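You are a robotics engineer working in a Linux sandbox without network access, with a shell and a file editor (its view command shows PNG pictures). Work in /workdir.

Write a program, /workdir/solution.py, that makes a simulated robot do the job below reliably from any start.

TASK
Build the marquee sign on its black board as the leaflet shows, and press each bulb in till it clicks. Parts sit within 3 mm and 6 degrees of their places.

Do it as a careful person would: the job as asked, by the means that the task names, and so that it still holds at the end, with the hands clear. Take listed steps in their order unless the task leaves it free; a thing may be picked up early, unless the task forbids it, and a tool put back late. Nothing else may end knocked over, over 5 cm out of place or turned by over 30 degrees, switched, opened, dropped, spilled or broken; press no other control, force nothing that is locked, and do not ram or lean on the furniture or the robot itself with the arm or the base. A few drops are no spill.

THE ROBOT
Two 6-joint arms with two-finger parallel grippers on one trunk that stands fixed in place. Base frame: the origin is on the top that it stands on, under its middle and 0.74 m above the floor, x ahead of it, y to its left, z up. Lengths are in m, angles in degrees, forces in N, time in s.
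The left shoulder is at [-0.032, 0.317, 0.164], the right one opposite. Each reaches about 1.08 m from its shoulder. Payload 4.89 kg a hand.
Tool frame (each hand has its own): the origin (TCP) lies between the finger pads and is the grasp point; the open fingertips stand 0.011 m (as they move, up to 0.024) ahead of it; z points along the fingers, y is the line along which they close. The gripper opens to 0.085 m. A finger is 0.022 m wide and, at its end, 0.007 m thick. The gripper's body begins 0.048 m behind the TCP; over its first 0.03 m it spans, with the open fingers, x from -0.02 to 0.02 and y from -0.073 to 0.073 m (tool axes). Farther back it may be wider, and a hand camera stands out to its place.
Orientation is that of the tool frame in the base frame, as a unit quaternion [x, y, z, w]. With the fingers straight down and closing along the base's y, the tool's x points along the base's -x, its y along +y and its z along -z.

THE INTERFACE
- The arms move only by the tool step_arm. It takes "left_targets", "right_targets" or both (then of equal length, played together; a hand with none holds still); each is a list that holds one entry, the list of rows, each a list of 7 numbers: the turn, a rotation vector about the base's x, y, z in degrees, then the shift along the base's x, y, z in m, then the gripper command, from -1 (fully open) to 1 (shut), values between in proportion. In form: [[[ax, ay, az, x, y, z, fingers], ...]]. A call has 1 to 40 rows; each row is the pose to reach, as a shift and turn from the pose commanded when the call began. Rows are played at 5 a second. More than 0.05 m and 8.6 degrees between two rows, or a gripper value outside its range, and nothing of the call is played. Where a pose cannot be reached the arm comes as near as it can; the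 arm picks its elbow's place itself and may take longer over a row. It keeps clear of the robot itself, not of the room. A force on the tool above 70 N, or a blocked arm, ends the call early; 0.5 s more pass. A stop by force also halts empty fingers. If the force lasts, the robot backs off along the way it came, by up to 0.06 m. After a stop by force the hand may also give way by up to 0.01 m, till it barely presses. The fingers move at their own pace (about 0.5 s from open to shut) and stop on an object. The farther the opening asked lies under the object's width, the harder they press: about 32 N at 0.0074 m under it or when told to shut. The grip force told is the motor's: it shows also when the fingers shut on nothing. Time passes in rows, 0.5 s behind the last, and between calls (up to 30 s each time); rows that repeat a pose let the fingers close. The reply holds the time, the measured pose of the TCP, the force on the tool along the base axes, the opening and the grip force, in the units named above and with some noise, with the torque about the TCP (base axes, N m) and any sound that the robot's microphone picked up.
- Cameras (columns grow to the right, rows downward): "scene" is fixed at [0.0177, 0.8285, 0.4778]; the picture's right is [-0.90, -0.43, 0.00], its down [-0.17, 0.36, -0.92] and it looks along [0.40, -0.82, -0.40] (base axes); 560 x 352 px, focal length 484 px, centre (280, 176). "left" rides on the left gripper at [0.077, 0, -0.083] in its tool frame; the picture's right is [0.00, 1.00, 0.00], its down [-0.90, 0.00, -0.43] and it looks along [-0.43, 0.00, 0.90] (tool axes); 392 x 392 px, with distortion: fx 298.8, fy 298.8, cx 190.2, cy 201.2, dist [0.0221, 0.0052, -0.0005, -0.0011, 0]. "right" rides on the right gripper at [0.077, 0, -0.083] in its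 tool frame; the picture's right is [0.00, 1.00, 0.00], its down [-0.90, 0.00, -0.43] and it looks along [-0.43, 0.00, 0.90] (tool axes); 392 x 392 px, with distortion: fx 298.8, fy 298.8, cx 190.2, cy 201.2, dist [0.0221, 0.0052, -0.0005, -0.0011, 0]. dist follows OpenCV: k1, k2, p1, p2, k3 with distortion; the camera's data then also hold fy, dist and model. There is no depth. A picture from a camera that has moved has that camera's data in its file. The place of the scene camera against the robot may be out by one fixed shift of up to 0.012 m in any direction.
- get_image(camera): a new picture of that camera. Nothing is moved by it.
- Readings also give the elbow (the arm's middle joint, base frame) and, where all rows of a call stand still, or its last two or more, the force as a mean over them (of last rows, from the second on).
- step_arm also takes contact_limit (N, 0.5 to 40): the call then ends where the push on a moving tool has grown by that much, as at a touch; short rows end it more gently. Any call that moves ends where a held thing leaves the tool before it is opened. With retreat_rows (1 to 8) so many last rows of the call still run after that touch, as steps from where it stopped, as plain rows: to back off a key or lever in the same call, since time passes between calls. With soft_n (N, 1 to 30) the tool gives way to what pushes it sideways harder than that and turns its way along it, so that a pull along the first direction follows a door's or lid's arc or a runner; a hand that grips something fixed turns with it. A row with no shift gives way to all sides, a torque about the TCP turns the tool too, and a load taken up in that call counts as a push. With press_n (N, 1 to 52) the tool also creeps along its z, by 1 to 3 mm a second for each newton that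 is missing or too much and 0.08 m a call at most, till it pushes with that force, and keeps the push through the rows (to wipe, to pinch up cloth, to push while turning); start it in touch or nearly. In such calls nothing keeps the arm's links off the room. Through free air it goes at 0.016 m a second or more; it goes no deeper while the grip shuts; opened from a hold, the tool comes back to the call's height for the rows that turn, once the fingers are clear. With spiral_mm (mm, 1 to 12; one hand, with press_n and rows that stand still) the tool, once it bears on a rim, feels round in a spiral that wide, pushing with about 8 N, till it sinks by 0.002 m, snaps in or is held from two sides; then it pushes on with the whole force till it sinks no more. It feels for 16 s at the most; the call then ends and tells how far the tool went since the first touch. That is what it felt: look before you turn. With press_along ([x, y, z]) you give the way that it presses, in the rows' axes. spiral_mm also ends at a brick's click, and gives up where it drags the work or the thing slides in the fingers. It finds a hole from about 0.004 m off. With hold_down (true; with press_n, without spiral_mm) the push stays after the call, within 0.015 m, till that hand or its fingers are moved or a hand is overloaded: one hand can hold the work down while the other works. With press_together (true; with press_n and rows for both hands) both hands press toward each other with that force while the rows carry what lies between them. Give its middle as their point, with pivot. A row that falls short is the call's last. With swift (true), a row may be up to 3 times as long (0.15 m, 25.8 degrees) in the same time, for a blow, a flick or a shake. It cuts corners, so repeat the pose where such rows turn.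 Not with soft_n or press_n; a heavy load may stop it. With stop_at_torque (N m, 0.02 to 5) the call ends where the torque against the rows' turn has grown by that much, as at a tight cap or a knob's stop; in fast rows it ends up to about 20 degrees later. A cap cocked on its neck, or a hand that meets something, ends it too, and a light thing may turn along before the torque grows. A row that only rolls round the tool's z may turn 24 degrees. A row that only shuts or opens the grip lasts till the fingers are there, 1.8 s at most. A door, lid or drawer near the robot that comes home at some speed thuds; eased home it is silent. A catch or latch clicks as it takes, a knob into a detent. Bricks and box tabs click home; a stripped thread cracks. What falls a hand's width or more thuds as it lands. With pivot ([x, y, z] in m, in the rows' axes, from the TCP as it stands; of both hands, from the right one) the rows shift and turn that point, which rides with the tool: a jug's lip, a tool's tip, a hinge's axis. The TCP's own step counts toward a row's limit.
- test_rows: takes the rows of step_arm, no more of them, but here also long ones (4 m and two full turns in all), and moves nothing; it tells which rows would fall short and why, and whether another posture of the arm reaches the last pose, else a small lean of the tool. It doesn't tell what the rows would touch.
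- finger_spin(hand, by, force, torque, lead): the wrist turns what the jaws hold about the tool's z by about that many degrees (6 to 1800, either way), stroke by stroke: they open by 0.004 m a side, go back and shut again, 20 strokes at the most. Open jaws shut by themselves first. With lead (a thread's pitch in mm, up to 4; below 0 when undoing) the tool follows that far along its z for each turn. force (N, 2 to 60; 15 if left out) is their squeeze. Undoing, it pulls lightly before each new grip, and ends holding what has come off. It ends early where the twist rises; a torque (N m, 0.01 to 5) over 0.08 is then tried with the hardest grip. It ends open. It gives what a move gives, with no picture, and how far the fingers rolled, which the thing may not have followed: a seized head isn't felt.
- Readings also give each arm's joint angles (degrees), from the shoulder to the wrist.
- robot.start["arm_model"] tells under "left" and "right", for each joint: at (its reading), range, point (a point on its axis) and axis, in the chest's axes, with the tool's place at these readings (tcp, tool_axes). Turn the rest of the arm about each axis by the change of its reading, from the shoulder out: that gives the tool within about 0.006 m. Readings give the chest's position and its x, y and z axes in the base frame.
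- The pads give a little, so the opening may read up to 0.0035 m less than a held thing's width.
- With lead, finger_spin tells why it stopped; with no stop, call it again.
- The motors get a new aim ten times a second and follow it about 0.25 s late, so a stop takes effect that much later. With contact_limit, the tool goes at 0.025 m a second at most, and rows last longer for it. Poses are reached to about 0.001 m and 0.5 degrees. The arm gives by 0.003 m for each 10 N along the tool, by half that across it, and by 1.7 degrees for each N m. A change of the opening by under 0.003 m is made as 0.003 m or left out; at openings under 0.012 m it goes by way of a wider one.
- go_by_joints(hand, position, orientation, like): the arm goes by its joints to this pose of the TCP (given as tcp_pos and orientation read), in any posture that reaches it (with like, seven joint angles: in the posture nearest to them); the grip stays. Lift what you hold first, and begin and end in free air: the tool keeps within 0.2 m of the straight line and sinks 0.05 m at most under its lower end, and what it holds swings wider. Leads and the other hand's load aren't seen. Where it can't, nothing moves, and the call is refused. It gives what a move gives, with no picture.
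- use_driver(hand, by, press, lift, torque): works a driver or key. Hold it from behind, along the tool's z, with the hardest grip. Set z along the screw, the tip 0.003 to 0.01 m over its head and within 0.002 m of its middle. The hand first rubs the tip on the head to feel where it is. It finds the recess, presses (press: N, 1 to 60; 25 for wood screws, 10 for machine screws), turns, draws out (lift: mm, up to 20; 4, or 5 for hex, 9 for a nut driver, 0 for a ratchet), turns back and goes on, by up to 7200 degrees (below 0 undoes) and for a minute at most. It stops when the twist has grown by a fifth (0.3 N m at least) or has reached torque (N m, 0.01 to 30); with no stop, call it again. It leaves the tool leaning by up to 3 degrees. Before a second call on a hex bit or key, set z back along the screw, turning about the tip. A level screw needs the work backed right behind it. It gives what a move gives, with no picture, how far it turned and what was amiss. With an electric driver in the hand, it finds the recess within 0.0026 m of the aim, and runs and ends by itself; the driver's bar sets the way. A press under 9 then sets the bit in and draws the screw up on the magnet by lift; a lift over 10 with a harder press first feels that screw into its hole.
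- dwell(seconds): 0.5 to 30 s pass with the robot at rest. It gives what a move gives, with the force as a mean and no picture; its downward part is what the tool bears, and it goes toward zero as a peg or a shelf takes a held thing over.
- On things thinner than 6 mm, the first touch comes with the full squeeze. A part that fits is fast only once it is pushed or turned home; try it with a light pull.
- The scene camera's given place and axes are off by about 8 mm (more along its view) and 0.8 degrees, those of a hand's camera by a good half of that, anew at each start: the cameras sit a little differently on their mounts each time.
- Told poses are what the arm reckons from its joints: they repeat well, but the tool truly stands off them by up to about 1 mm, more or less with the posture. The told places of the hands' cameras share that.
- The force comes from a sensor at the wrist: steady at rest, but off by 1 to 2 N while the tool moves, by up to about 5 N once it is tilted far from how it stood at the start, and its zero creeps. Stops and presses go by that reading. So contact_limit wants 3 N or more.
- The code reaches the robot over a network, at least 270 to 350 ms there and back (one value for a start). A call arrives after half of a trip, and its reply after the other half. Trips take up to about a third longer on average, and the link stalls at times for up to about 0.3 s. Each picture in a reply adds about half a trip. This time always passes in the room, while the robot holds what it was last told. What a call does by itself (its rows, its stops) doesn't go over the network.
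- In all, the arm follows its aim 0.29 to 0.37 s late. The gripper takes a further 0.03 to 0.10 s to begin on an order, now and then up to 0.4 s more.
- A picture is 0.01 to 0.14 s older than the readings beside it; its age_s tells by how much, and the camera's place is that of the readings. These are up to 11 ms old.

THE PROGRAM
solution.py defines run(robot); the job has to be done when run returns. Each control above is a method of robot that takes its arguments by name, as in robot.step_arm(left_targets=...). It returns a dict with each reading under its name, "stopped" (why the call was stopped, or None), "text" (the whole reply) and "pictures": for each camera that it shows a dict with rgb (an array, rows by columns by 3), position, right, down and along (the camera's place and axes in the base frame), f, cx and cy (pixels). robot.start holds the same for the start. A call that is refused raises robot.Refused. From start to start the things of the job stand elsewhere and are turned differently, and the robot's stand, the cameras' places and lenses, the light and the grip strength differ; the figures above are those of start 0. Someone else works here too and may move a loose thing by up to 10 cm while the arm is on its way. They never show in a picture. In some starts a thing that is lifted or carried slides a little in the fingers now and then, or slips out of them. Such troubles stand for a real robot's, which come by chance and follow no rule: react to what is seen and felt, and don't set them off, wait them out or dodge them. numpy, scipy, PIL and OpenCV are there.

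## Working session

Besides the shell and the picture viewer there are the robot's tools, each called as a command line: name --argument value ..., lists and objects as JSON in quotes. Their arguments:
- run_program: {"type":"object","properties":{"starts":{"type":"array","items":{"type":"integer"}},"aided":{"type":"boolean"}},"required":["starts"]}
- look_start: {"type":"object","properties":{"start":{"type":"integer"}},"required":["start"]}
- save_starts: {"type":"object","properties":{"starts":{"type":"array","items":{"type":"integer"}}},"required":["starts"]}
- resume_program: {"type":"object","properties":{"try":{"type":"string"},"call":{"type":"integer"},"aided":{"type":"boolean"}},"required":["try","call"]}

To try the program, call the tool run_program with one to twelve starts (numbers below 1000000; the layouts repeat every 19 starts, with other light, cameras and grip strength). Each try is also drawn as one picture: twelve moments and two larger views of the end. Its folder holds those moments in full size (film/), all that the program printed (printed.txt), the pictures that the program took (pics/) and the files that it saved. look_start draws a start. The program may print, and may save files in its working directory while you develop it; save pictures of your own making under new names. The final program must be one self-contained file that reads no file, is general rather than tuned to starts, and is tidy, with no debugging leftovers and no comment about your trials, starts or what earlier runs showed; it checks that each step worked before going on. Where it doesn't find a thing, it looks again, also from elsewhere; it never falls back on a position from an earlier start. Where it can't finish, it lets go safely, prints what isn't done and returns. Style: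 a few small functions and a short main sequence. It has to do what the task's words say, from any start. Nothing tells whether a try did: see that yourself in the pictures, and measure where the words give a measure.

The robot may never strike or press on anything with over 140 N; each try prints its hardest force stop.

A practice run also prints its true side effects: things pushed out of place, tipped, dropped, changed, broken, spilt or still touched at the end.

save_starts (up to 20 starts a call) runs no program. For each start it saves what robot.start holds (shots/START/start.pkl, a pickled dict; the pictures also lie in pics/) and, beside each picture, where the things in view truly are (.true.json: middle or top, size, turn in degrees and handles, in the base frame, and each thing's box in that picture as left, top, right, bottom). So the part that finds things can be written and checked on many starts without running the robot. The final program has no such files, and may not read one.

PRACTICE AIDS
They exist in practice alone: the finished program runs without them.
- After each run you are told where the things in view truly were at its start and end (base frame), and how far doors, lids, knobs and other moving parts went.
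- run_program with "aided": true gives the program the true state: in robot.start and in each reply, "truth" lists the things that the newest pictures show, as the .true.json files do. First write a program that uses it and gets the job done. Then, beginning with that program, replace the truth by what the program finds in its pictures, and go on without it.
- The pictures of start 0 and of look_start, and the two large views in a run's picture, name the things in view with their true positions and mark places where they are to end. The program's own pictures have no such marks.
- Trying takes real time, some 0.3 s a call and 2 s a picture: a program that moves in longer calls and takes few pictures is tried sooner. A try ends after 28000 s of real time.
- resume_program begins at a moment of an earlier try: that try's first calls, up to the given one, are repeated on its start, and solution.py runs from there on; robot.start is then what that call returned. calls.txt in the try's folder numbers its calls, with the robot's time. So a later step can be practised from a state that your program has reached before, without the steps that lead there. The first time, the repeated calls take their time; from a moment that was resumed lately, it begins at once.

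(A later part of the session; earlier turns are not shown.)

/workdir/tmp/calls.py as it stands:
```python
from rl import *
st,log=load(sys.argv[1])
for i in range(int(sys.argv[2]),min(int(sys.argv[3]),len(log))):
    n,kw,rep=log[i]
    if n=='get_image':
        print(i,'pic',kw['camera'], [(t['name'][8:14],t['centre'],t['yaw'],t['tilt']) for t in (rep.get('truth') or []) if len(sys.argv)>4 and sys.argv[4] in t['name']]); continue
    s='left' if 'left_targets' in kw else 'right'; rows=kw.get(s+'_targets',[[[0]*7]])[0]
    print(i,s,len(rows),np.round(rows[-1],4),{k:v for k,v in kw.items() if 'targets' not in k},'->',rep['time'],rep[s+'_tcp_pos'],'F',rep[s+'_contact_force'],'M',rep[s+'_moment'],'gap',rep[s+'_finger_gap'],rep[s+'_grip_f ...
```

run_program --starts '[138,139,140,141,142,143,144,145,146,153,154,166]' --aided false

```text
start 138: the program ran to its end; ended at 1001 s after 364 calls; force stops 0; side effects: none; picture: runs/024_start138/film.png
truly, at the start (base frame, m): marquee board middle [0.269, 0.092, 0.019], turned 164.0 degrees; marquee letter middle [0.396, 0.324, 0.021], turned -89.0 degrees; marquee letter middle [0.242, 0.322, 0.021], turned -89.0 degrees; marquee letter middle [0.442, 0.511, 0.018], turned -119.0 degrees; globe bulb middle [0.264, -0.176, 0.027], turned -90.0 degrees; globe bulb middle [0.211, -0.146, 0.011], turned 126.0 degrees; globe bulb middle [0.264, -0.292, 0.027], turned -90.0 degrees; globe bulb middle [0.259, -0.119, 0.011], turned -174.0 degrees; globe bulb middle [0.322, -0.234, 0.027], turned -90.0 degrees; globe bulb middle [0.322, -0.292, 0.027], turned -90.0 degrees; globe bulb middle [0.488, -0.182, 0.011], turned -11.0 degrees; globe bulb middle [0.483, -0.272, 0.011], turned 170.0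 degrees; globe bulb middle [0.38, -0.292, 0.027], turned -90.0 degrees; globe bulb middle [0.464, -0.08, 0.011], turned 1.0 degrees; globe bulb middle [0.368, -0.124, 0.011], turned 87.0 degrees; globe bulb middle [0.496, -0.305, 0.011], turned -21.0 degrees
truly, at the end (base frame, m): marquee board middle [0.269, 0.092, 0.019], turned 164.0 degrees; marquee letter middle [0.375, 0.061, 0.026], turned 164.0 degrees; marquee letter middle [0.269, 0.092, 0.026], turned 164.0 degrees; marquee letter middle [0.163, 0.123, 0.026], turned 164.0 degrees; globe bulb middle [0.35, 0.097, 0.046], turned -57.0 degrees; globe bulb middle [0.394, 0.007, 0.046], turned -155.0 degrees; globe bulb middle [0.256, 0.046, 0.046], turned -167.0 degrees; globe bulb middle [0.301, 0.083, 0.046], turned -51.0 degrees; globe bulb middle [0.335, 0.045, 0.046], turned -40.0 degrees; globe bulb middle [0.42, 0.098, 0.046], turned -15.0 degrees; globe bulb middle [0.283, 0.139, 0.046], turned 149.0 degrees; marquee parts board middle [0.317, 0.386, 0.006], turned -89.0 degrees; marquee fittings board middle [0.351, -0.234, 0.009], turned -90.0 degrees
[33] Trouble: the orange letter is no longer where it was.
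[361] The sign is built.
cpu 117 calls 364 pics 97

start 139: the program ran to its end; ended at 1060 s after 368 calls; force stops 0; side effects: none; picture: runs/024_start139/film.png
truly, at the start (base frame, m): marquee board middle [0.3, 0.044, 0.019], turned 167.0 degrees; marquee letter middle [0.399, 0.342, 0.021], turned 94.0 degrees; marquee letter middle [0.221, 0.434, 0.021], turned -160.0 degrees; marquee letter middle [0.422, 0.5, 0.021], turned -84.0 degrees; globe bulb middle [0.288, -0.117, 0.011], turned 45.0 degrees; globe bulb middle [0.264, -0.292, 0.027], turned -90.0 degrees; globe bulb middle [0.322, -0.176, 0.027], turned -90.0 degrees; globe bulb middle [0.322, -0.234, 0.027], turned -90.0 degrees; globe bulb middle [0.21, -0.35, 0.011], turned 87.0 degrees; globe bulb middle [0.481, -0.286, 0.011], turned 165.0 degrees; globe bulb middle [0.438, -0.118, 0.011], turned -99.0 degrees; globe bulb middle [0.349, -0.364, 0.011], turned 142.0 degrees; globe bulb middle [0.534, -0.2, 0.011], turned -53.0 degrees; globe bulb middle [0.347, -0.122, 0.011], turned 58.0 degrees; globe bulb middle [0.483, -0.328, 0.011], turned 13.0 degrees; marquee leaflet middle [0.606, 0.096, 0.133], turned -91.0 degrees
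truly, at the end (base frame, m): marquee board middle [0.301, 0.044, 0.019], turned 167.0 degrees; marquee letter middle [0.408, 0.02, 0.026], turned 167.0 degrees; marquee letter middle [0.3, 0.044, 0.026], turned -13.0 degrees; marquee letter middle [0.193, 0.068, 0.026], turned 167.0 degrees; globe bulb middle [0.182, 0.021, 0.046], turned 63.0 degrees; globe bulb middle [0.451, 0.058, 0.046], turned -33.0 degrees; globe bulb middle [0.43, -0.034, 0.046], turned -79.0 degrees; globe bulb middle [0.369, 0.001, 0.046], turned -63.0 degrees; globe bulb middle [0.311, 0.091, 0.046], turned 122.0 degrees; globe bulb middle [0.16, 0.076, 0.046], turned 152.0 degrees; globe bulb middle [0.268, 0.051, 0.046], turned 152.0 degrees; globe bulb middle [0.29, -0.003, 0.046], turned -175.0 degrees; globe bulb middle [0.381, 0.054, 0.046], turned 32.0 degrees; globe bulb middle [0.204, 0.116, 0.046], turned 137.0 degrees; globe bulb middle [0.333, 0.037, 0.046], turned 117.0 degrees; marquee parts board middle [0.305, 0.406, 0.006], turned -78.0 degrees
[365] The sign is built.
cpu 112 calls 368 pics 89

start 140: the program ran to its end; ended at 1000 s after 371 calls; force stops 0; side effects: none; picture: runs/024_start140/film.png
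truly, at the start (base frame, m): marquee board middle [0.277, 0.043, 0.019], turned -5.0 degrees; marquee letter middle [0.421, 0.295, 0.021], turned -92.0 degrees; marquee letter middle [0.227, 0.298, 0.021], turned -116.0 degrees; marquee letter middle [0.372, 0.443, 0.021], turned 112.0 degrees; globe bulb middle [0.596, -0.27, 0.011], turned 17.0 degrees; globe bulb middle [0.264, -0.284, 0.027], turned -90.0 degrees; globe bulb middle [0.264, -0.342, 0.027], turned -90.0 degrees; globe bulb middle [0.214, -0.191, 0.011], turned 130.0 degrees; globe bulb middle [0.322, -0.342, 0.027], turned -90.0 degrees; globe bulb middle [0.484, -0.219, 0.011], turned -179.0 degrees; globe bulb middle [0.415, -0.131, 0.011], turned -47.0 degrees; globe bulb middle [0.316, -0.431, 0.011], turned 92.0 degrees; globe bulb middle [0.475, -0.154, 0.011], turned 118.0 degrees; marquee leaflet middle [0.62, 0.0, 0.133], turned -89.0 degrees; marquee fittings board middle [0.351, -0.284, 0.009], turned -90.0 degrees
truly, at the end (base frame, m): marquee board middle [0.277, 0.043, 0.019], turned -5.0 degrees; marquee letter middle [0.168, 0.054, 0.026], turned -5.0 degrees; marquee letter middle [0.387, 0.033, 0.026], turned 175.0 degrees; globe bulb middle [0.353, 0.036, 0.047], turned 85.0 degrees; globe bulb middle [0.244, 0.047, 0.046], turned -81.0 degrees; globe bulb middle [0.139, 0.104, 0.046], turned -43.0 degrees; globe bulb middle [0.13, 0.01, 0.046], turned 65.0 degrees; globe bulb middle [0.382, -0.016, 0.046], turned 146.0 degrees; globe bulb middle [0.198, 0.024, 0.046], turned -75.0 degrees; globe bulb middle [0.42, 0.03, 0.046], turned 177.0 degrees; globe bulb middle [0.272, -0.005, 0.046], turned -165.0 degrees; globe bulb middle [0.391, 0.081, 0.046], turned -170.0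 degrees; globe bulb middle [0.282, 0.092, 0.046], turned -34.0 degrees; marquee parts board middle [0.346, 0.361, 0.006], turned -92.0 degrees; marquee fittings board middle [0.35, -0.284, 0.009], turned -90.0 degrees
[369] The sign is built.
cpu 87 calls 371 pics 95

start 141: the program ran to its end; ended at 877 s after 338 calls; force stops 0; side effects: none; picture: runs/024_start141/film.png
truly, at the start (base frame, m): marquee board middle [0.35, 0.07, 0.019], turned -90.0 degrees; marquee letter middle [0.414, 0.336, 0.021], turned -88.0 degrees; marquee letter middle [0.26, 0.331, 0.021], turned -88.0 degrees; marquee letter middle [0.361, 0.515, 0.021], turned 72.0 degrees; globe bulb middle [0.49, -0.106, 0.011], turned -123.0 degrees; globe bulb middle [0.264, -0.234, 0.027], turned -90.0 degrees; globe bulb middle [0.264, -0.292, 0.027], turned -90.0 degrees; globe bulb middle [0.438, -0.176, 0.027], turned -103.0 degrees; globe bulb middle [0.322, -0.234, 0.027], turned -90.0 degrees; globe bulb middle [0.263, -0.376, 0.011], turned 73.0 degrees; globe bulb middle [0.218, -0.103, 0.011], turned 174.0 degrees; globe bulb middle [0.492, -0.244, 0.011], turned -153.0 degrees; globe bulb middle [0.38, -0.292, 0.027], turned -90.0 degrees; globe bulb middle [0.372, -0.124, 0.011], turned 78.0 degrees; globe bulb middle [0.438, -0.234, 0.027], turned -90.0 degrees; globe bulb middle [0.438, -0.292, 0.027], turned -90.0 degrees
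truly, at the end (base frame, m): marquee board middle [0.35, 0.07, 0.019], turned -90.0 degrees; marquee letter middle [0.35, 0.18, 0.026], turned -90.0 degrees; marquee letter middle [0.35, 0.07, 0.026], turned -90.0 degrees; marquee letter middle [0.35, -0.04, 0.026], turned 90.0 degrees; globe bulb middle [0.35, -0.006, 0.046], turned 165.0 degrees; globe bulb middle [0.377, 0.147, 0.046], turned -50.0 degrees; globe bulb middle [0.397, 0.214, 0.046], turned -20.0 degrees; globe bulb middle [0.399, 0.07, 0.046], turned -95.0 degrees; globe bulb middle [0.35, 0.104, 0.046], turned -69.0 degrees; globe bulb middle [0.35, 0.037, 0.046], turned -175.0 degrees; globe bulb middle [0.35, -0.074, 0.046], turned 165.0 degrees; globe bulb middle [0.399, -0.04, 0.046], turned -92.0 degrees; globe bulb middle [0.303, 0.214, 0.046], turned -4.0 degrees; globe bulb middle [0.301, -0.04, 0.046], turned 43.0 degrees; globe bulb middle [0.323, 0.147, 0.046], turned -25.0 degrees; globe bulb middle [0.302, 0.07, 0.046], turned -76.0 degrees
[336] The sign is built.
cpu 72 calls 338 pics 88

start 142: the program ran to its end; ended at 1190 s after 411 calls; force stops 6, the hardest at 108 N; side effects: marquee bulb3 is still touched; picture: runs/024_start142/film.png
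truly, at the start (base frame, m): marquee board middle [0.27, 0.131, 0.019], turned 13.0 degrees; marquee letter middle [0.406, 0.392, 0.021], turned -82.0 degrees; marquee letter middle [0.231, 0.404, 0.021], turned 142.0 degrees; marquee letter middle [0.416, 0.568, 0.021], turned -78.0 degrees; globe bulb middle [0.305, -0.066, 0.011], turned 86.0 degrees; globe bulb middle [0.264, -0.184, 0.027], turned -90.0 degrees; globe bulb middle [0.207, -0.279, 0.011], turned 53.0 degrees; globe bulb middle [0.355, -0.071, 0.011], turned 40.0 degrees; globe bulb middle [0.322, -0.184, 0.027], turned -90.0 degrees; globe bulb middle [0.475, -0.29, 0.011], turned 83.0 degrees; globe bulb middle [0.473, -0.045, 0.011], turned 23.0 degrees; globe bulb middle [0.214, -0.102, 0.011], turned 161.0 degrees; globe bulb middle [0.32, -0.287, 0.011], turned 93.0 degrees; globe bulb middle [0.438, -0.126, 0.027], turned -90.0 degrees; globe bulb middle [0.523, -0.206, 0.011], turned -20.0 degrees; globe bulb middle [0.438, -0.242, 0.027], turned -90.0 degrees
truly, at the end (base frame, m): marquee board middle [0.27, 0.131, 0.019], turned 13.0 degrees; marquee letter middle [0.163, 0.106, 0.026], turned 13.0 degrees; marquee letter middle [0.378, 0.155, 0.026], turned -168.0 degrees; globe bulb middle [0.12, 0.145, 0.046], turned -60.0 degrees; globe bulb middle [0.1, -0.344, 0.011], turned -176.0 degrees; globe bulb middle [0.14, 0.054, 0.046], turned -69.0 degrees; marquee fittings board middle [-0.008, -0.223, 0.009], turned -102.0 degrees; marquee leaflet middle [0.444, -0.365, 0.133], turned -83.0 degrees
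[83] Trouble: the hand did not get there.
[293] Trouble: the hand did not get there.
[366] Trouble: no hand can reach the bulb.
[373] Trouble: no hand can reach the bulb.
[379] Trouble: there is no place to look from.
[384] Trouble: row 1 steps farther than a row can; nothing moved.
[389] Trouble: row 1 steps farther than a row can; nothing moved.
[394] Trouble: row 1 steps farther than a row can; nothing moved.
[399] Trouble: row 1 steps farther than a row can; nothing moved.
[404] Trouble: row 1 steps farther than a row can; nothing moved.
[404] Not done, as one step failed again and again: 0 letters and 1 bulbs are left.
~~~~~^^^^^^^^^
  File "solution.py", line 677, in follow
    reply = self.robot.step_arm(**{self.side + "_targets": [rows + rows[-1:]]}, **options)
  File "solution.py", line 1358, in f
    rep=getattr(s._r,name)(**kw); s.log.append((name,kw,rep))
           ~~~~~~~~~~~~^^
Refused: row 1 steps farther than a row can; nothing moved

cpu 165 calls 405 pics 111

start 143: the program ran to its end; ended at 998 s after 367 calls; force stops 0; side effects: none; picture: runs/024_start143/film.png
truly, at the start (base frame, m): marquee board middle [0.35, 0.07, 0.019], turned -90.0 degrees; marquee letter middle [0.406, 0.35, 0.021], turned -88.0 degrees; marquee letter middle [0.238, 0.318, 0.021], turned 91.0 degrees; marquee letter middle [0.461, 0.529, 0.018], turned 74.0 degrees; globe bulb middle [0.491, -0.16, 0.011], turned -26.0 degrees; globe bulb middle [0.284, -0.126, 0.011], turned 67.0 degrees; globe bulb middle [0.264, -0.292, 0.027], turned -90.0 degrees; globe bulb middle [0.367, -0.129, 0.011], turned -131.0 degrees; globe bulb middle [0.322, -0.234, 0.027], turned -90.0 degrees; globe bulb middle [0.298, -0.376, 0.011], turned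 98.0 degrees; globe bulb middle [0.38, -0.176, 0.027], turned -90.0 degrees; globe bulb middle [0.38, -0.234, 0.027], turned -90.0 degrees; globe bulb middle [0.38, -0.292, 0.027], turned -90.0 degrees; globe bulb middle [0.461, -0.122, 0.011], turned 150.0 degrees; globe bulb middle [0.525, -0.253, 0.011], turned -35.0 degrees; globe bulb middle [0.438, -0.292, 0.027], turned -90.0 degrees
truly, at the end (base frame, m): marquee board middle [0.35, 0.07, 0.019], turned -90.0 degrees; marquee letter middle [0.35, 0.18, 0.026], turned -90.0 degrees; marquee letter middle [0.35, 0.07, 0.026], turned 90.0 degrees; marquee letter middle [0.35, -0.04, 0.026], turned 90.0 degrees; globe bulb middle [0.302, -0.04, 0.046], turned 16.0 degrees; globe bulb middle [0.399, -0.04, 0.046], turned 59.0 degrees; globe bulb middle [0.397, 0.214, 0.046], turned -19.0 degrees; globe bulb middle [0.35, -0.073, 0.046], turned 105.0 degrees; globe bulb middle [0.377, 0.147, 0.046], turned -63.0 degrees; globe bulb middle [0.302, 0.07, 0.046], turned -168.0 degrees; globe bulb middle [0.399, 0.07, 0.046], turned -79.0 degrees; globe bulb middle [0.35, 0.104, 0.046], turned -51.0 degrees; globe bulb middle [0.303, 0.214, 0.046], turned -5.0 degrees; globe bulb middle [0.35, -0.006, 0.046], turned 180.0 degrees; globe bulb middle [0.35, 0.037, 0.046], turned 113.0 degrees; globe bulb middle [0.323, 0.147, 0.046], turned -29.0 degrees
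[254] Trouble: the fingers did not get hold of the bulb.
[303] Trouble: there is no room for the fingers round the bulb.
[329] Trouble: the bulb did not click.
[365] The sign is built.
cpu 107 calls 367 pics 95

start 144: the program ran to its end; ended at 1009 s after 370 calls; force stops 0; side effects: none; picture: runs/024_start144/film.png
truly, at the start (base frame, m): marquee board middle [0.35, 0.02, 0.019], turned -90.0 degrees; marquee letter middle [0.426, 0.275, 0.021], turned -91.0 degrees; marquee letter middle [0.221, 0.348, 0.021], turned 8.0 degrees; marquee letter middle [0.402, 0.427, 0.021], turned -139.0 degrees; globe bulb middle [0.236, -0.142, 0.011], turned -66.0 degrees; globe bulb middle [0.264, -0.284, 0.027], turned -90.0 degrees; globe bulb middle [0.264, -0.342, 0.027], turned -90.0 degrees; globe bulb middle [0.322, -0.226, 0.027], turned -90.0 degrees; globe bulb middle [0.322, -0.284, 0.027], turned -90.0 degrees; globe bulb middle [0.322, -0.342, 0.027], turned -90.0 degrees; globe bulb middle [0.275, -0.176, 0.011], turned 84.0 degrees; globe bulb middle [0.513, -0.249, 0.011], turned 157.0 degrees; globe bulb middle [0.302, -0.415, 0.011], turned -139.0 degrees; globe bulb middle [0.46, -0.147, 0.011], turned 76.0 degrees; globe bulb middle [0.236, -0.184, 0.011], turned -89.0 degrees; globe bulb middle [0.438, -0.342, 0.027], turned -90.0 degrees
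truly, at the end (base frame, m): marquee board middle [0.35, 0.02, 0.019], turned -90.0 degrees; marquee letter middle [0.35, 0.13, 0.026], turned -90.0 degrees; marquee letter middle [0.35, 0.02, 0.026], turned -90.0 degrees; marquee letter middle [0.35, -0.09, 0.026], turned -90.0 degrees; globe bulb middle [0.399, -0.09, 0.046], turned -92.0 degrees; globe bulb middle [0.323, 0.097, 0.046], turned -76.0 degrees; globe bulb middle [0.397, 0.164, 0.046], turned -8.0 degrees; globe bulb middle [0.399, 0.02, 0.046], turned -69.0 degrees; globe bulb middle [0.35, 0.054, 0.046], turned -59.0 degrees; globe bulb middle [0.377, 0.097, 0.046], turned -69.0 degrees; globe bulb middle [0.35, -0.123, 0.046], turned 39.0 degrees; globe bulb middle [0.35, -0.056, 0.046], turned 163.0 degrees; globe bulb middle [0.302, 0.02, 0.046], turned 12.0 degrees; globe bulb middle [0.35, -0.013, 0.046], turned 74.0 degrees; globe bulb middle [0.302, -0.09, 0.046], turned -103.0 degrees; globe bulb middle [0.303, 0.164, 0.046], turned 11.0 degrees
[72] Trouble: the hand did not get there.
[368] The sign is built.
cpu 115 calls 370 pics 95

start 145: the program ran to its end; ended at 934 s after 340 calls; force stops 0; side effects: none; picture: runs/024_start145/film.png
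truly, at the start (base frame, m): marquee board middle [0.276, 0.069, 0.019], turned 11.0 degrees; marquee letter middle [0.412, 0.269, 0.021], turned -94.0 degrees; marquee letter middle [0.162, 0.28, 0.017], turned -163.0 degrees; marquee letter middle [0.476, 0.416, 0.021], turned -154.0 degrees; globe bulb middle [0.225, -0.162, 0.011], turned 55.0 degrees; globe bulb middle [0.264, -0.284, 0.027], turned -90.0 degrees; globe bulb middle [0.264, -0.342, 0.027], turned -90.0 degrees; globe bulb middle [0.296, -0.134, 0.011], turned 37.0 degrees; globe bulb middle [0.271, -0.173, 0.011], turned 69.0 degrees; globe bulb middle [0.29, -0.416, 0.011], turned 152.0 degrees; globe bulb middle [0.38, -0.226, 0.027], turned -90.0 degrees; globe bulb middle [0.446, -0.154, 0.011], turned 176.0 degrees; globe bulb middle [0.429, -0.407, 0.011], turned -135.0 degrees; globe bulb middle [0.438, -0.226, 0.027], turned -90.0 degrees; globe bulb middle [0.438, -0.284, 0.027], turned -90.0 degrees; globe bulb middle [0.438, -0.342, 0.027], turned -90.0 degrees
truly, at the end (base frame, m): marquee board middle [0.276, 0.069, 0.019], turned 11.0 degrees; marquee letter middle [0.168, 0.049, 0.026], turned 11.0 degrees; marquee letter middle [0.276, 0.069, 0.026], turned -170.0 degrees; marquee letter middle [0.385, 0.089, 0.026], turned -169.0 degrees; globe bulb middle [0.393, 0.042, 0.046], turned 51.0 degrees; globe bulb middle [0.144, -0.004, 0.046], turned -125.0 degrees; globe bulb middle [0.126, 0.089, 0.046], turned -59.0 degrees; globe bulb middle [0.375, 0.137, 0.046], turned 156.0 degrees; globe bulb middle [0.417, 0.096, 0.046], turned 69.0 degrees; globe bulb middle [0.285, 0.021, 0.046], turned -171.0 degrees; globe bulb middle [0.267, 0.117, 0.046], turned -26.0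 degrees; globe bulb middle [0.309, 0.075, 0.046], turned -154.0 degrees; globe bulb middle [0.351, 0.083, 0.046], turned 116.0 degrees; globe bulb middle [0.243, 0.063, 0.046], turned -85.0 degrees; globe bulb middle [0.206, 0.028, 0.046], turned -85.0 degrees; globe bulb middle [0.196, 0.081, 0.046], turned -65.0 degrees
[338] The sign is built.
cpu 85 calls 340 pics 85

start 146: the program ran to its end; ended at 1106 s after 395 calls; force stops 0; side effects: none; picture: runs/024_start146/film.png
truly, at the start (base frame, m): marquee board middle [0.261, -0.013, 0.019], turned 21.0 degrees; marquee letter middle [0.419, 0.235, 0.021], turned -89.0 degrees; marquee letter middle [0.201, 0.238, 0.021], turned 144.0 degrees; marquee letter middle [0.441, 0.423, 0.019], turned -153.0 degrees; globe bulb middle [0.264, -0.276, 0.027], turned -90.0 degrees; globe bulb middle [0.38, -0.276, 0.027], turned 120.0 degrees; globe bulb middle [0.264, -0.392, 0.027], turned -90.0 degrees; globe bulb middle [0.251, -0.209, 0.011], turned -178.0 degrees; globe bulb middle [0.213, -0.294, 0.011], turned 160.0 degrees; globe bulb middle [0.41, -0.44, 0.011], turned 105.0 degrees; globe bulb middle [0.489, -0.355, 0.011], turned -175.0 degrees; globe bulb middle [0.342, -0.196, 0.011], turned 19.0 degrees; globe bulb middle [0.306, -0.45, 0.011], turned -119.0 degrees; globe bulb middle [0.428, -0.214, 0.011], turned 62.0 degrees; globe bulb middle [0.297, -0.191, 0.011], turned 82.0 degrees; marquee leaflet middle [0.6, -0.07, 0.133], turned -93.0 degrees
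truly, at the end (base frame, m): marquee board middle [0.261, -0.013, 0.019], turned 21.0 degrees; marquee letter middle [0.261, -0.012, 0.026], turned -158.0 degrees; marquee letter middle [0.364, 0.028, 0.026], turned 22.0 degrees; globe bulb middle [0.23, -0.025, 0.046], turned 112.0 degrees; globe bulb middle [0.346, 0.072, 0.046], turned -146.0 degrees; globe bulb middle [0.332, 0.015, 0.046], turned 113.0 degrees; globe bulb middle [0.279, -0.058, 0.046], turned 157.0 degrees; globe bulb middle [0.243, 0.032, 0.046], turned 88.0 degrees; globe bulb middle [0.381, -0.018, 0.046], turned 141.0 degrees; globe bulb middle [0.394, 0.04, 0.046], turned 172.0 degrees; globe bulb middle [0.292, 0.0, 0.046], turned -173.0 degrees; marquee fittings board middle [0.35, -0.334, 0.009], turned -90.0 degrees; marquee parts board middle [0.341, 0.296, 0.006], turned -89.0 degrees
[193] Trouble: the bulb did not click.
[393] The sign is built.
cpu 129 calls 395 pics 97

start 153: the program ran to its end; ended at 1024 s after 369 calls; force stops 0; side effects: none; picture: runs/024_start153/film.png
truly, at the start (base frame, m): marquee board middle [0.233, -0.022, 0.019], turned -101.0 degrees; marquee letter middle [0.434, 0.153, 0.017], turned 179.0 degrees; marquee letter middle [0.221, 0.281, 0.021], turned -159.0 degrees; marquee letter middle [0.482, 0.423, 0.018], turned 61.0 degrees; globe bulb middle [0.559, -0.279, 0.011], turned 154.0 degrees; globe bulb middle [0.222, -0.277, 0.011], turned -10.0 degrees; globe bulb middle [0.264, -0.392, 0.027], turned -90.0 degrees; globe bulb middle [0.448, -0.215, 0.011], turned -169.0 degrees; globe bulb middle [0.506, -0.35, 0.011], turned 157.0 degrees; globe bulb middle [0.322, -0.392, 0.027], turned -90.0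 degrees; globe bulb middle [0.38, -0.276, 0.027], turned -90.0 degrees; globe bulb middle [0.38, -0.334, 0.027], turned -90.0 degrees; globe bulb middle [0.38, -0.392, 0.027], turned -90.0 degrees; globe bulb middle [0.438, -0.276, 0.027], turned -90.0 degrees; globe bulb middle [0.321, -0.276, 0.027], turned 26.0 degrees; globe bulb middle [0.48, -0.419, 0.011], turned 168.0 degrees
truly, at the end (base frame, m): marquee board middle [0.233, -0.022, 0.019], turned -101.0 degrees; marquee letter middle [0.255, 0.086, 0.026], turned -102.0 degrees; marquee letter middle [0.234, -0.022, 0.026], turned -101.0 degrees; marquee letter middle [0.212, -0.13, 0.026], turned 79.0 degrees; globe bulb middle [0.219, -0.097, 0.046], turned -157.0 degrees; globe bulb middle [0.206, -0.162, 0.046], turned 19.0 degrees; globe bulb middle [0.275, 0.048, 0.046], turned -2.0 degrees; globe bulb middle [0.227, -0.055, 0.046], turned 137.0 degrees; globe bulb middle [0.26, -0.139, 0.046], turned -89.0 degrees; globe bulb middle [0.24, 0.011, 0.046], turned -62.0 degrees; globe bulb middle [0.222, 0.058, 0.046], turned -1.0 degrees; globe bulb middle [0.281, -0.031, 0.046], turned -62.0 degrees; globe bulb middle [0.307, 0.11, 0.046], turned -37.0 degrees; marquee fittings board middle [0.35, -0.334, 0.009], turned -90.0 degrees; marquee parts board middle [0.35, 0.303, 0.006], turned -90.0 degrees
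[51] Trouble: the purple letter is no longer where it was.
[367] The sign is built.
cpu 88 calls 369 pics 97

start 154: the program ran to its end; ended at 946 s after 348 calls; force stops 0; side effects: none; picture: runs/024_start154/film.png
truly, at the start (base frame, m): marquee board middle [0.281, 0.115, 0.019], turned -7.0 degrees; marquee letter middle [0.407, 0.354, 0.021], turned 94.0 degrees; marquee letter middle [0.247, 0.451, 0.021], turned 13.0 degrees; marquee letter middle [0.451, 0.514, 0.021], turned -156.0 degrees; globe bulb middle [0.22, -0.106, 0.011], turned -32.0 degrees; globe bulb middle [0.332, -0.045, 0.011], turned 96.0 degrees; globe bulb middle [0.264, -0.242, 0.027], turned -90.0 degrees; globe bulb middle [0.472, -0.073, 0.011], turned -119.0 degrees; globe bulb middle [0.291, -0.079, 0.011], turned -130.0 degrees; globe bulb middle [0.322, -0.242, 0.027], turned -90.0 degrees; globe bulb middle [0.22, -0.062, 0.011], turned 178.0 degrees; globe bulb middle [0.407, -0.05, 0.011], turned -137.0 degrees; globe bulb middle [0.38, -0.242, 0.027], turned -90.0 degrees; globe bulb middle [0.438, -0.126, 0.027], turned -90.0 degrees; globe bulb middle [0.482, -0.167, 0.011], turned 156.0 degrees; globe bulb middle [0.438, -0.242, 0.027], turned -90.0 degrees
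truly, at the end (base frame, m): marquee board middle [0.281, 0.115, 0.019], turned -7.0 degrees; marquee letter middle [0.172, 0.127, 0.026], turned -6.0 degrees; marquee letter middle [0.281, 0.114, 0.026], turned -6.0 degrees; marquee letter middle [0.39, 0.102, 0.026], turned 173.0 degrees; globe bulb middle [0.385, 0.054, 0.046], turned 98.0 degrees; globe bulb middle [0.286, 0.163, 0.046], turned 110.0 degrees; globe bulb middle [0.133, 0.084, 0.046], turned 44.0 degrees; globe bulb middle [0.314, 0.111, 0.046], turned 173.0 degrees; globe bulb middle [0.357, 0.106, 0.046], turned -142.0 degrees; globe bulb middle [0.144, 0.178, 0.046], turned -57.0 degrees; globe bulb middle [0.275, 0.067, 0.046], turned 172.0 degrees; globe bulb middle [0.396, 0.15, 0.046], turned -172.0 degrees; globe bulb middle [0.202, 0.097, 0.046], turned -92.0 degrees; globe bulb middle [0.208, 0.15, 0.046], turned -77.0 degrees; globe bulb middle [0.423, 0.098, 0.046], turned 140.0 degrees; globe bulb middle [0.248, 0.119, 0.046], turned -96.0 degrees
[345] The sign is built.
cpu 98 calls 348 pics 88

start 166: the program ran to its end; ended at 1039 s after 370 calls; force stops 0; side effects: none; picture: runs/024_start166/film.png
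truly, at the start (base frame, m): marquee board middle [0.25, -0.045, 0.019], turned -8.0 degrees; marquee letter middle [0.379, 0.19, 0.021], turned -95.0 degrees; marquee letter middle [0.142, 0.236, 0.018], turned -86.0 degrees; marquee letter middle [0.355, 0.337, 0.021], turned -134.0 degrees; globe bulb middle [0.489, -0.327, 0.011], turned -9.0 degrees; globe bulb middle [0.264, -0.334, 0.027], turned -90.0 degrees; globe bulb middle [0.321, -0.232, 0.011], turned -99.0 degrees; globe bulb middle [0.322, -0.334, 0.027], turned -90.0 degrees; globe bulb middle [0.322, -0.392, 0.027], turned -90.0 degrees; globe bulb middle [0.214, -0.213, 0.011], turned 155.0 degrees; globe bulb middle [0.38, -0.334, 0.027], turned -90.0 degrees; globe bulb middle [0.38, -0.392, 0.027], turned -90.0 degrees; globe bulb middle [0.221, -0.277, 0.011], turned -7.0 degrees; globe bulb middle [0.438, -0.334, 0.027], turned -90.0 degrees; globe bulb middle [0.438, -0.392, 0.027], turned -90.0 degrees; marquee leaflet middle [0.606, -0.051, 0.133], turned -84.0 degrees
truly, at the end (base frame, m): marquee board middle [0.251, -0.045, 0.019], turned -8.0 degrees; marquee letter middle [0.142, -0.029, 0.026], turned -8.0 degrees; marquee letter middle [0.251, -0.045, 0.026], turned -8.0 degrees; marquee letter middle [0.36, -0.061, 0.026], turned 172.0 degrees; globe bulb middle [0.326, -0.056, 0.046], turned 61.0 degrees; globe bulb middle [0.115, 0.022, 0.046], turned 133.0 degrees; globe bulb middle [0.353, -0.109, 0.046], turned -68.0 degrees; globe bulb middle [0.171, -0.061, 0.046], turned -10.0 degrees; globe bulb middle [0.258, 0.003, 0.046], turned -59.0 degrees; globe bulb middle [0.284, -0.05, 0.046], turned 177.0 degrees; globe bulb middle [0.244, -0.093, 0.046], turned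 -59.0 degrees; globe bulb middle [0.102, -0.071, 0.046], turned -21.0 degrees; globe bulb middle [0.392, -0.066, 0.046], turned 144.0 degrees; globe bulb middle [0.179, -0.007, 0.046], turned -59.0 degrees; globe bulb middle [0.217, -0.04, 0.046], turned -12.0 degrees; marquee fittings board middle [0.35, -0.334, 0.009], turned -90.0 degrees
[164] Trouble: the bulb did not click.
[368] The sign is built.
cpu 106 calls 370 pics 94
```

```bash
cd /workdir && grep -n "stop: st\|SHORT\|Trouble\|find " runs/024_start142/trace.txt | cut -c1-220 | head -40; echo; awk -F'[][]' '$2>=62 && $2<=76' runs/024_start144/trace.txt | cut -c1-220; cd tmp; python3 calls.py 024_start142 76 86 | cut -c1-300;  python3 calls.py 024_start142 286 296 | cut -c1-300
```

```text
1:[8] find board [0.2709 0.129  0.017 ] [12.5  0.   0. ]
2:[8] find leaflet [0.527 0.057 0.041] [0. 0. 0.]
5:[26] find leaflet [0.53  0.057 0.041] [0. 0. 0.]
6:[26] find rack [ 0.3512 -0.1843  0.018 ] [-0.5  0.   0. ]
7:[26] find orange letter [0.4076 0.3917 0.0299] [-82.6  -0.    2.2]
8:[26] find purple letter [0.2312 0.4059 0.0252] [141.4  -0.5   0.2]
9:[28] find green letter [0.4166 0.5696 0.0253] [-77.7 -11.4  -3.7]
36:[83]    stop: stopped in row 9 (left hand): the held thing left the tool; the commanded pose is now the measured one | heard None
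37:[83] Trouble: the hand did not get there.
42:[91] find green letter [0.4492 0.5166 0.0258] [-110.7    0.2    1. ]
169:[285]    stop: stopped in row 11 (left hand): the force on the tool passed its limit at 70 N (the readings are from after the | heard None
170:[286]    stop: stopped in row 4 (left hand): the force on the tool passed its limit at 75 N (the readings are from after the  | heard None
171:[289]    stop: stopped in row 5 (left hand): the force on the tool passed its limit at 108 N (the readings are from after the | heard None
172:[290]    stop: stopped in row 6 (left hand): the force on the tool passed its limit at 103 N (the readings are from after the | heard None
173:[291]    stop: stopped in row 5 (left hand): the force on the tool passed its limit at 102 N (the readings are from after the | heard None
174:[292]    stop: stopped in row 6 (left hand): the force on the tool passed its limit at 90 N (the readings are from after the  | heard None
175:[293]    stop: stopped in row 25 (left hand): the arm was blocked (hand on something outside); the commanded pose is now the  | heard None
176:[293] Trouble: the hand did not get there.
180:[304] find rack [-0.0069 -0.2217  0.018 ] [-12.8   0.    0. ]
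223:[366] Trouble: no hand can reach the bulb.
230:[373] Trouble: no hand can reach the bulb.
235:[379] Trouble: there is no place to look from.
240:[384]    SHORT ached as far as the arm can: row 8 (row 8: the arm would meet the other arm; short by 0.017 m and 3.0 degrees)
241:[384] Trouble: row 1 steps farther than a row can; nothing moved.
246:[389]    SHORT ached as far as the arm can: row 8 (row 8: the arm would meet the other arm; short by 0.015 m and 2.0 degrees)
247:[389] Trouble: row 1 steps farther than a row can; nothing moved.
252:[394]    SHORT ached as far as the arm can: row 8 (row 8: the arm would meet the other arm; short by 0.016 m and 3.0 degrees)
253:[394] Trouble: row 1 steps farther than a row can; nothing moved.
258:[399]    SHORT ached as far as the arm can: row 8 (row 8: the arm would meet the other arm; short by 0.013 m and 2.0 degrees)
259:[399] Trouble: row 1 steps farther than a row can; nothing moved.
264:[404]    SHORT ached as far as the arm can: row 8 (row 8: the arm would meet the other arm; short by 0.017 m and 3.0 degrees)
265:[404] Trouble: row 1 steps farther than a row can; nothing moved.
267:[405]    SHORT ached as far as the arm can: row 2 (row 2: the arm would meet the other arm; short by 0.038 m and 7.0 degrees)

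[64]    track purple letter share 0.97 n 191 moved [-0.9 -0.7 -0.9] [ 0.6 -0.8 -0. ]
[64]    track board share 0.98 n 444 moved [ 0.1 -0.1 -0.3] [ 0. -0.  0.]
[66]    track green letter share 0.93 n 191 moved [-0.1 -1.5  3.3] [-0.7  1.9  0.7]
[66] take green letter right ease 0.0054 w 0.0290 sp 0.012 at [0.4029 0.4273 0.0278] [41.3 -1.1 -0.1] known 7
[68]    take green letter share 0.88 n 157 moved [ 0.4 -0.1  0.7] [-0.5  0.9 -0. ]
[72]    stop: stopped in row 6 (right hand): the held thing left the tool; the commanded pose is now the measured one | heard None
[72] Trouble: the hand did not get there.
[72] recover 
[74]    track board share 0.99 n 574 moved [ 0.1 -0.1 -0.1] [ 0. -0. -0.]
[76]    track rack share 0.99 n 201 moved [-0.5  0.3 -0.5] [ 0.  -0.   0.1]
76 left 25 [ 37.2488   7.6552 144.2374  -0.023   -0.0148  -0.0423   0.0353] {} -> 229.5 [0.4274, 0.5545, 0.0944] F [0.6, -0.9, -0.2] M [0.08, 0.06, -0.02] gap 0.0408 0.1  
77 left 9 [ 0.9331  3.1398 40.2957 -0.0033 -0.0044 -0.0071  0.0353] {} -> 232.3 [0.4236, 0.5507, 0.0874] F [0.7, -0.3, 0.3] M [0.01, 0.08, -0.01] gap 0.0408 0.1  
78 pic left []
79 left 18 [-0.3791  0.2429 -0.4349 -0.0002 -0.0109 -0.0431  0.0353] {'contact_limit': 5} -> 237.5 [0.4236, 0.5395, 0.045] F [1.1, -0.6, -1.1] M [0.0, 0.12, -0.02] gap 0.0408 0.2  
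80 left 4 [0. 0. 0. 0. 0. 0. 1.] {} -> 239.5 [0.4237, 0.5396, 0.0451] F [1.3, -0.5, -0.8] M [-0.02, 0.09, -0.03] gap 0.0287 34.5  
81 left 2 [0.   0.   0.   0.   0.   0.03 1.  ] {} -> 240.9 [0.4235, 0.5398, 0.0747] F [0.6, -0.5, -1.0] M [-0.01, 0.04, -0.02] gap 0.0287 33.8  
82 left 25 [  -3.0445  -22.5177 -147.9482    0.039    -0.2034    0.034     1.    ] {} -> 243.7 [0.4473, 0.4798, 0.1094] F [0.7, -0.5, 0.0] M [0.03, 0.08, -0.01] gap 0.0 20.6 stopped in row 9 (left hand): the held thing left the tool; the commanded pose is now the measured one 
83 left 14 [-17.08   -18.3398 -61.0898  -0.1705  -0.3146   0.1295  -1.    ] {} -> 248.2 [0.2768, 0.1654, 0.2392] F [1.4, -0.7, -1.0] M [-0.05, 0.15, -0.07] gap 0.0848 0.1  
84 pic left []
85 left 13 [ 0.1767  0.1194 -0.2164  0.0803 -0.3165  0.0007 -1.    ] {} -> 253.1 [0.3571, -0.1509, 0.2392] F [0.8, -0.2, -0.9] M [-0.1, 0.08, -0.02] gap 0.0848 0.1  
286 right 25 [  -0.2543    0.1405 -110.9647   -0.4622   -0.585     0.0001   -1.    ] {} -> 821.2 [0.0299, -0.8708, 0.3294] F [-0.3, 0.2, 0.0] M [0.0, -0.02, 0.0] gap 0.0852 0.1  
287 right 3 [ 0.0616 -0.0967 -3.9698 -0.0313  0.0021 -0.0004 -1.    ] {} -> 822.8 [-0.0006, -0.8691, 0.3291] F [0.0, -0.2, 0.1] M [0.06, 0.02, 0.0] gap 0.0852 0.0  
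288 left 9 [ -0.3007   2.3259 -35.1144  -0.0735  -0.0504  -0.0941  -1.    ] {} -> 824.9 [0.3069, -0.2369, 0.2253] F [-0.6, -3.3, 4.8] M [0.27, -0.05, -0.1] gap 0.0848 0.0 stopped in row 5 (left hand): the force on the tool passed its limit at 108 N (the readings are from after the stop); the command
289 left 10 [  1.6661   4.1669 -43.7406  -0.058   -0.0465  -0.0934  -1.    ] {} -> 827.0 [0.3059, -0.2526, 0.225] F [0.4, -0.2, 4.9] M [0.25, -0.04, 0.52] gap 0.0857 1.3 stopped in row 6 (left hand): the force on the tool passed its limit at 103 N (the readings are from after the stop); the commande
290 left 10 [-1.689   5.1759 42.8768 -0.0849  0.0025 -0.0931 -1.    ] {} -> 828.8 [0.2919, -0.2571, 0.2233] F [-0.3, -1.9, 5.3] M [0.28, 0.1, 0.04] gap 0.0848 0.0 stopped in row 5 (left hand): the force on the tool passed its limit at 102 N (the readings are from after the stop); the commanded pose 
291 left 14 [  2.5462   6.4773 -65.8093  -0.045   -0.0378  -0.0914  -1.    ] {} -> 830.9 [0.2968, -0.2691, 0.2209] F [1.1, 3.1, 5.1] M [0.02, 0.06, 0.08] gap 0.0848 0.2 stopped in row 6 (left hand): the force on the tool passed its limit at 90 N (the readings are from after the stop); the commanded 
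292 left 25 [ -16.0565  -23.582  -146.3806   -0.0783   -0.0063   -0.1392   -0.2941] {} -> 837.0 [0.2251, -0.2746, 0.0924] F [1.1, -0.5, 0.6] M [0.04, 0.25, 0.02] gap 0.0547 0.1 stopped in row 25 (left hand): the arm was blocked (hand on something outside); the commanded pose is now the measured one 
293 left 15 [32.6324  1.2256 51.0541  0.0631  0.3779  0.1465 -1.    ] {} -> 841.6 [0.2881, 0.1028, 0.2399] F [-0.6, -1.4, 1.4] M [0.12, -0.08, -0.04] gap 0.0848 0.1  
294 pic left []
295 left 13 [ -0.7197  -0.5033 -59.8154   0.0477  -0.3152   0.      -1.    ] {} -> 846.2 [0.3356, -0.2119, 0.2394] F [0.0, 0.8, 1.7] M [-0.16, 0.11, -0.02] gap 0.0848 0.0  
```

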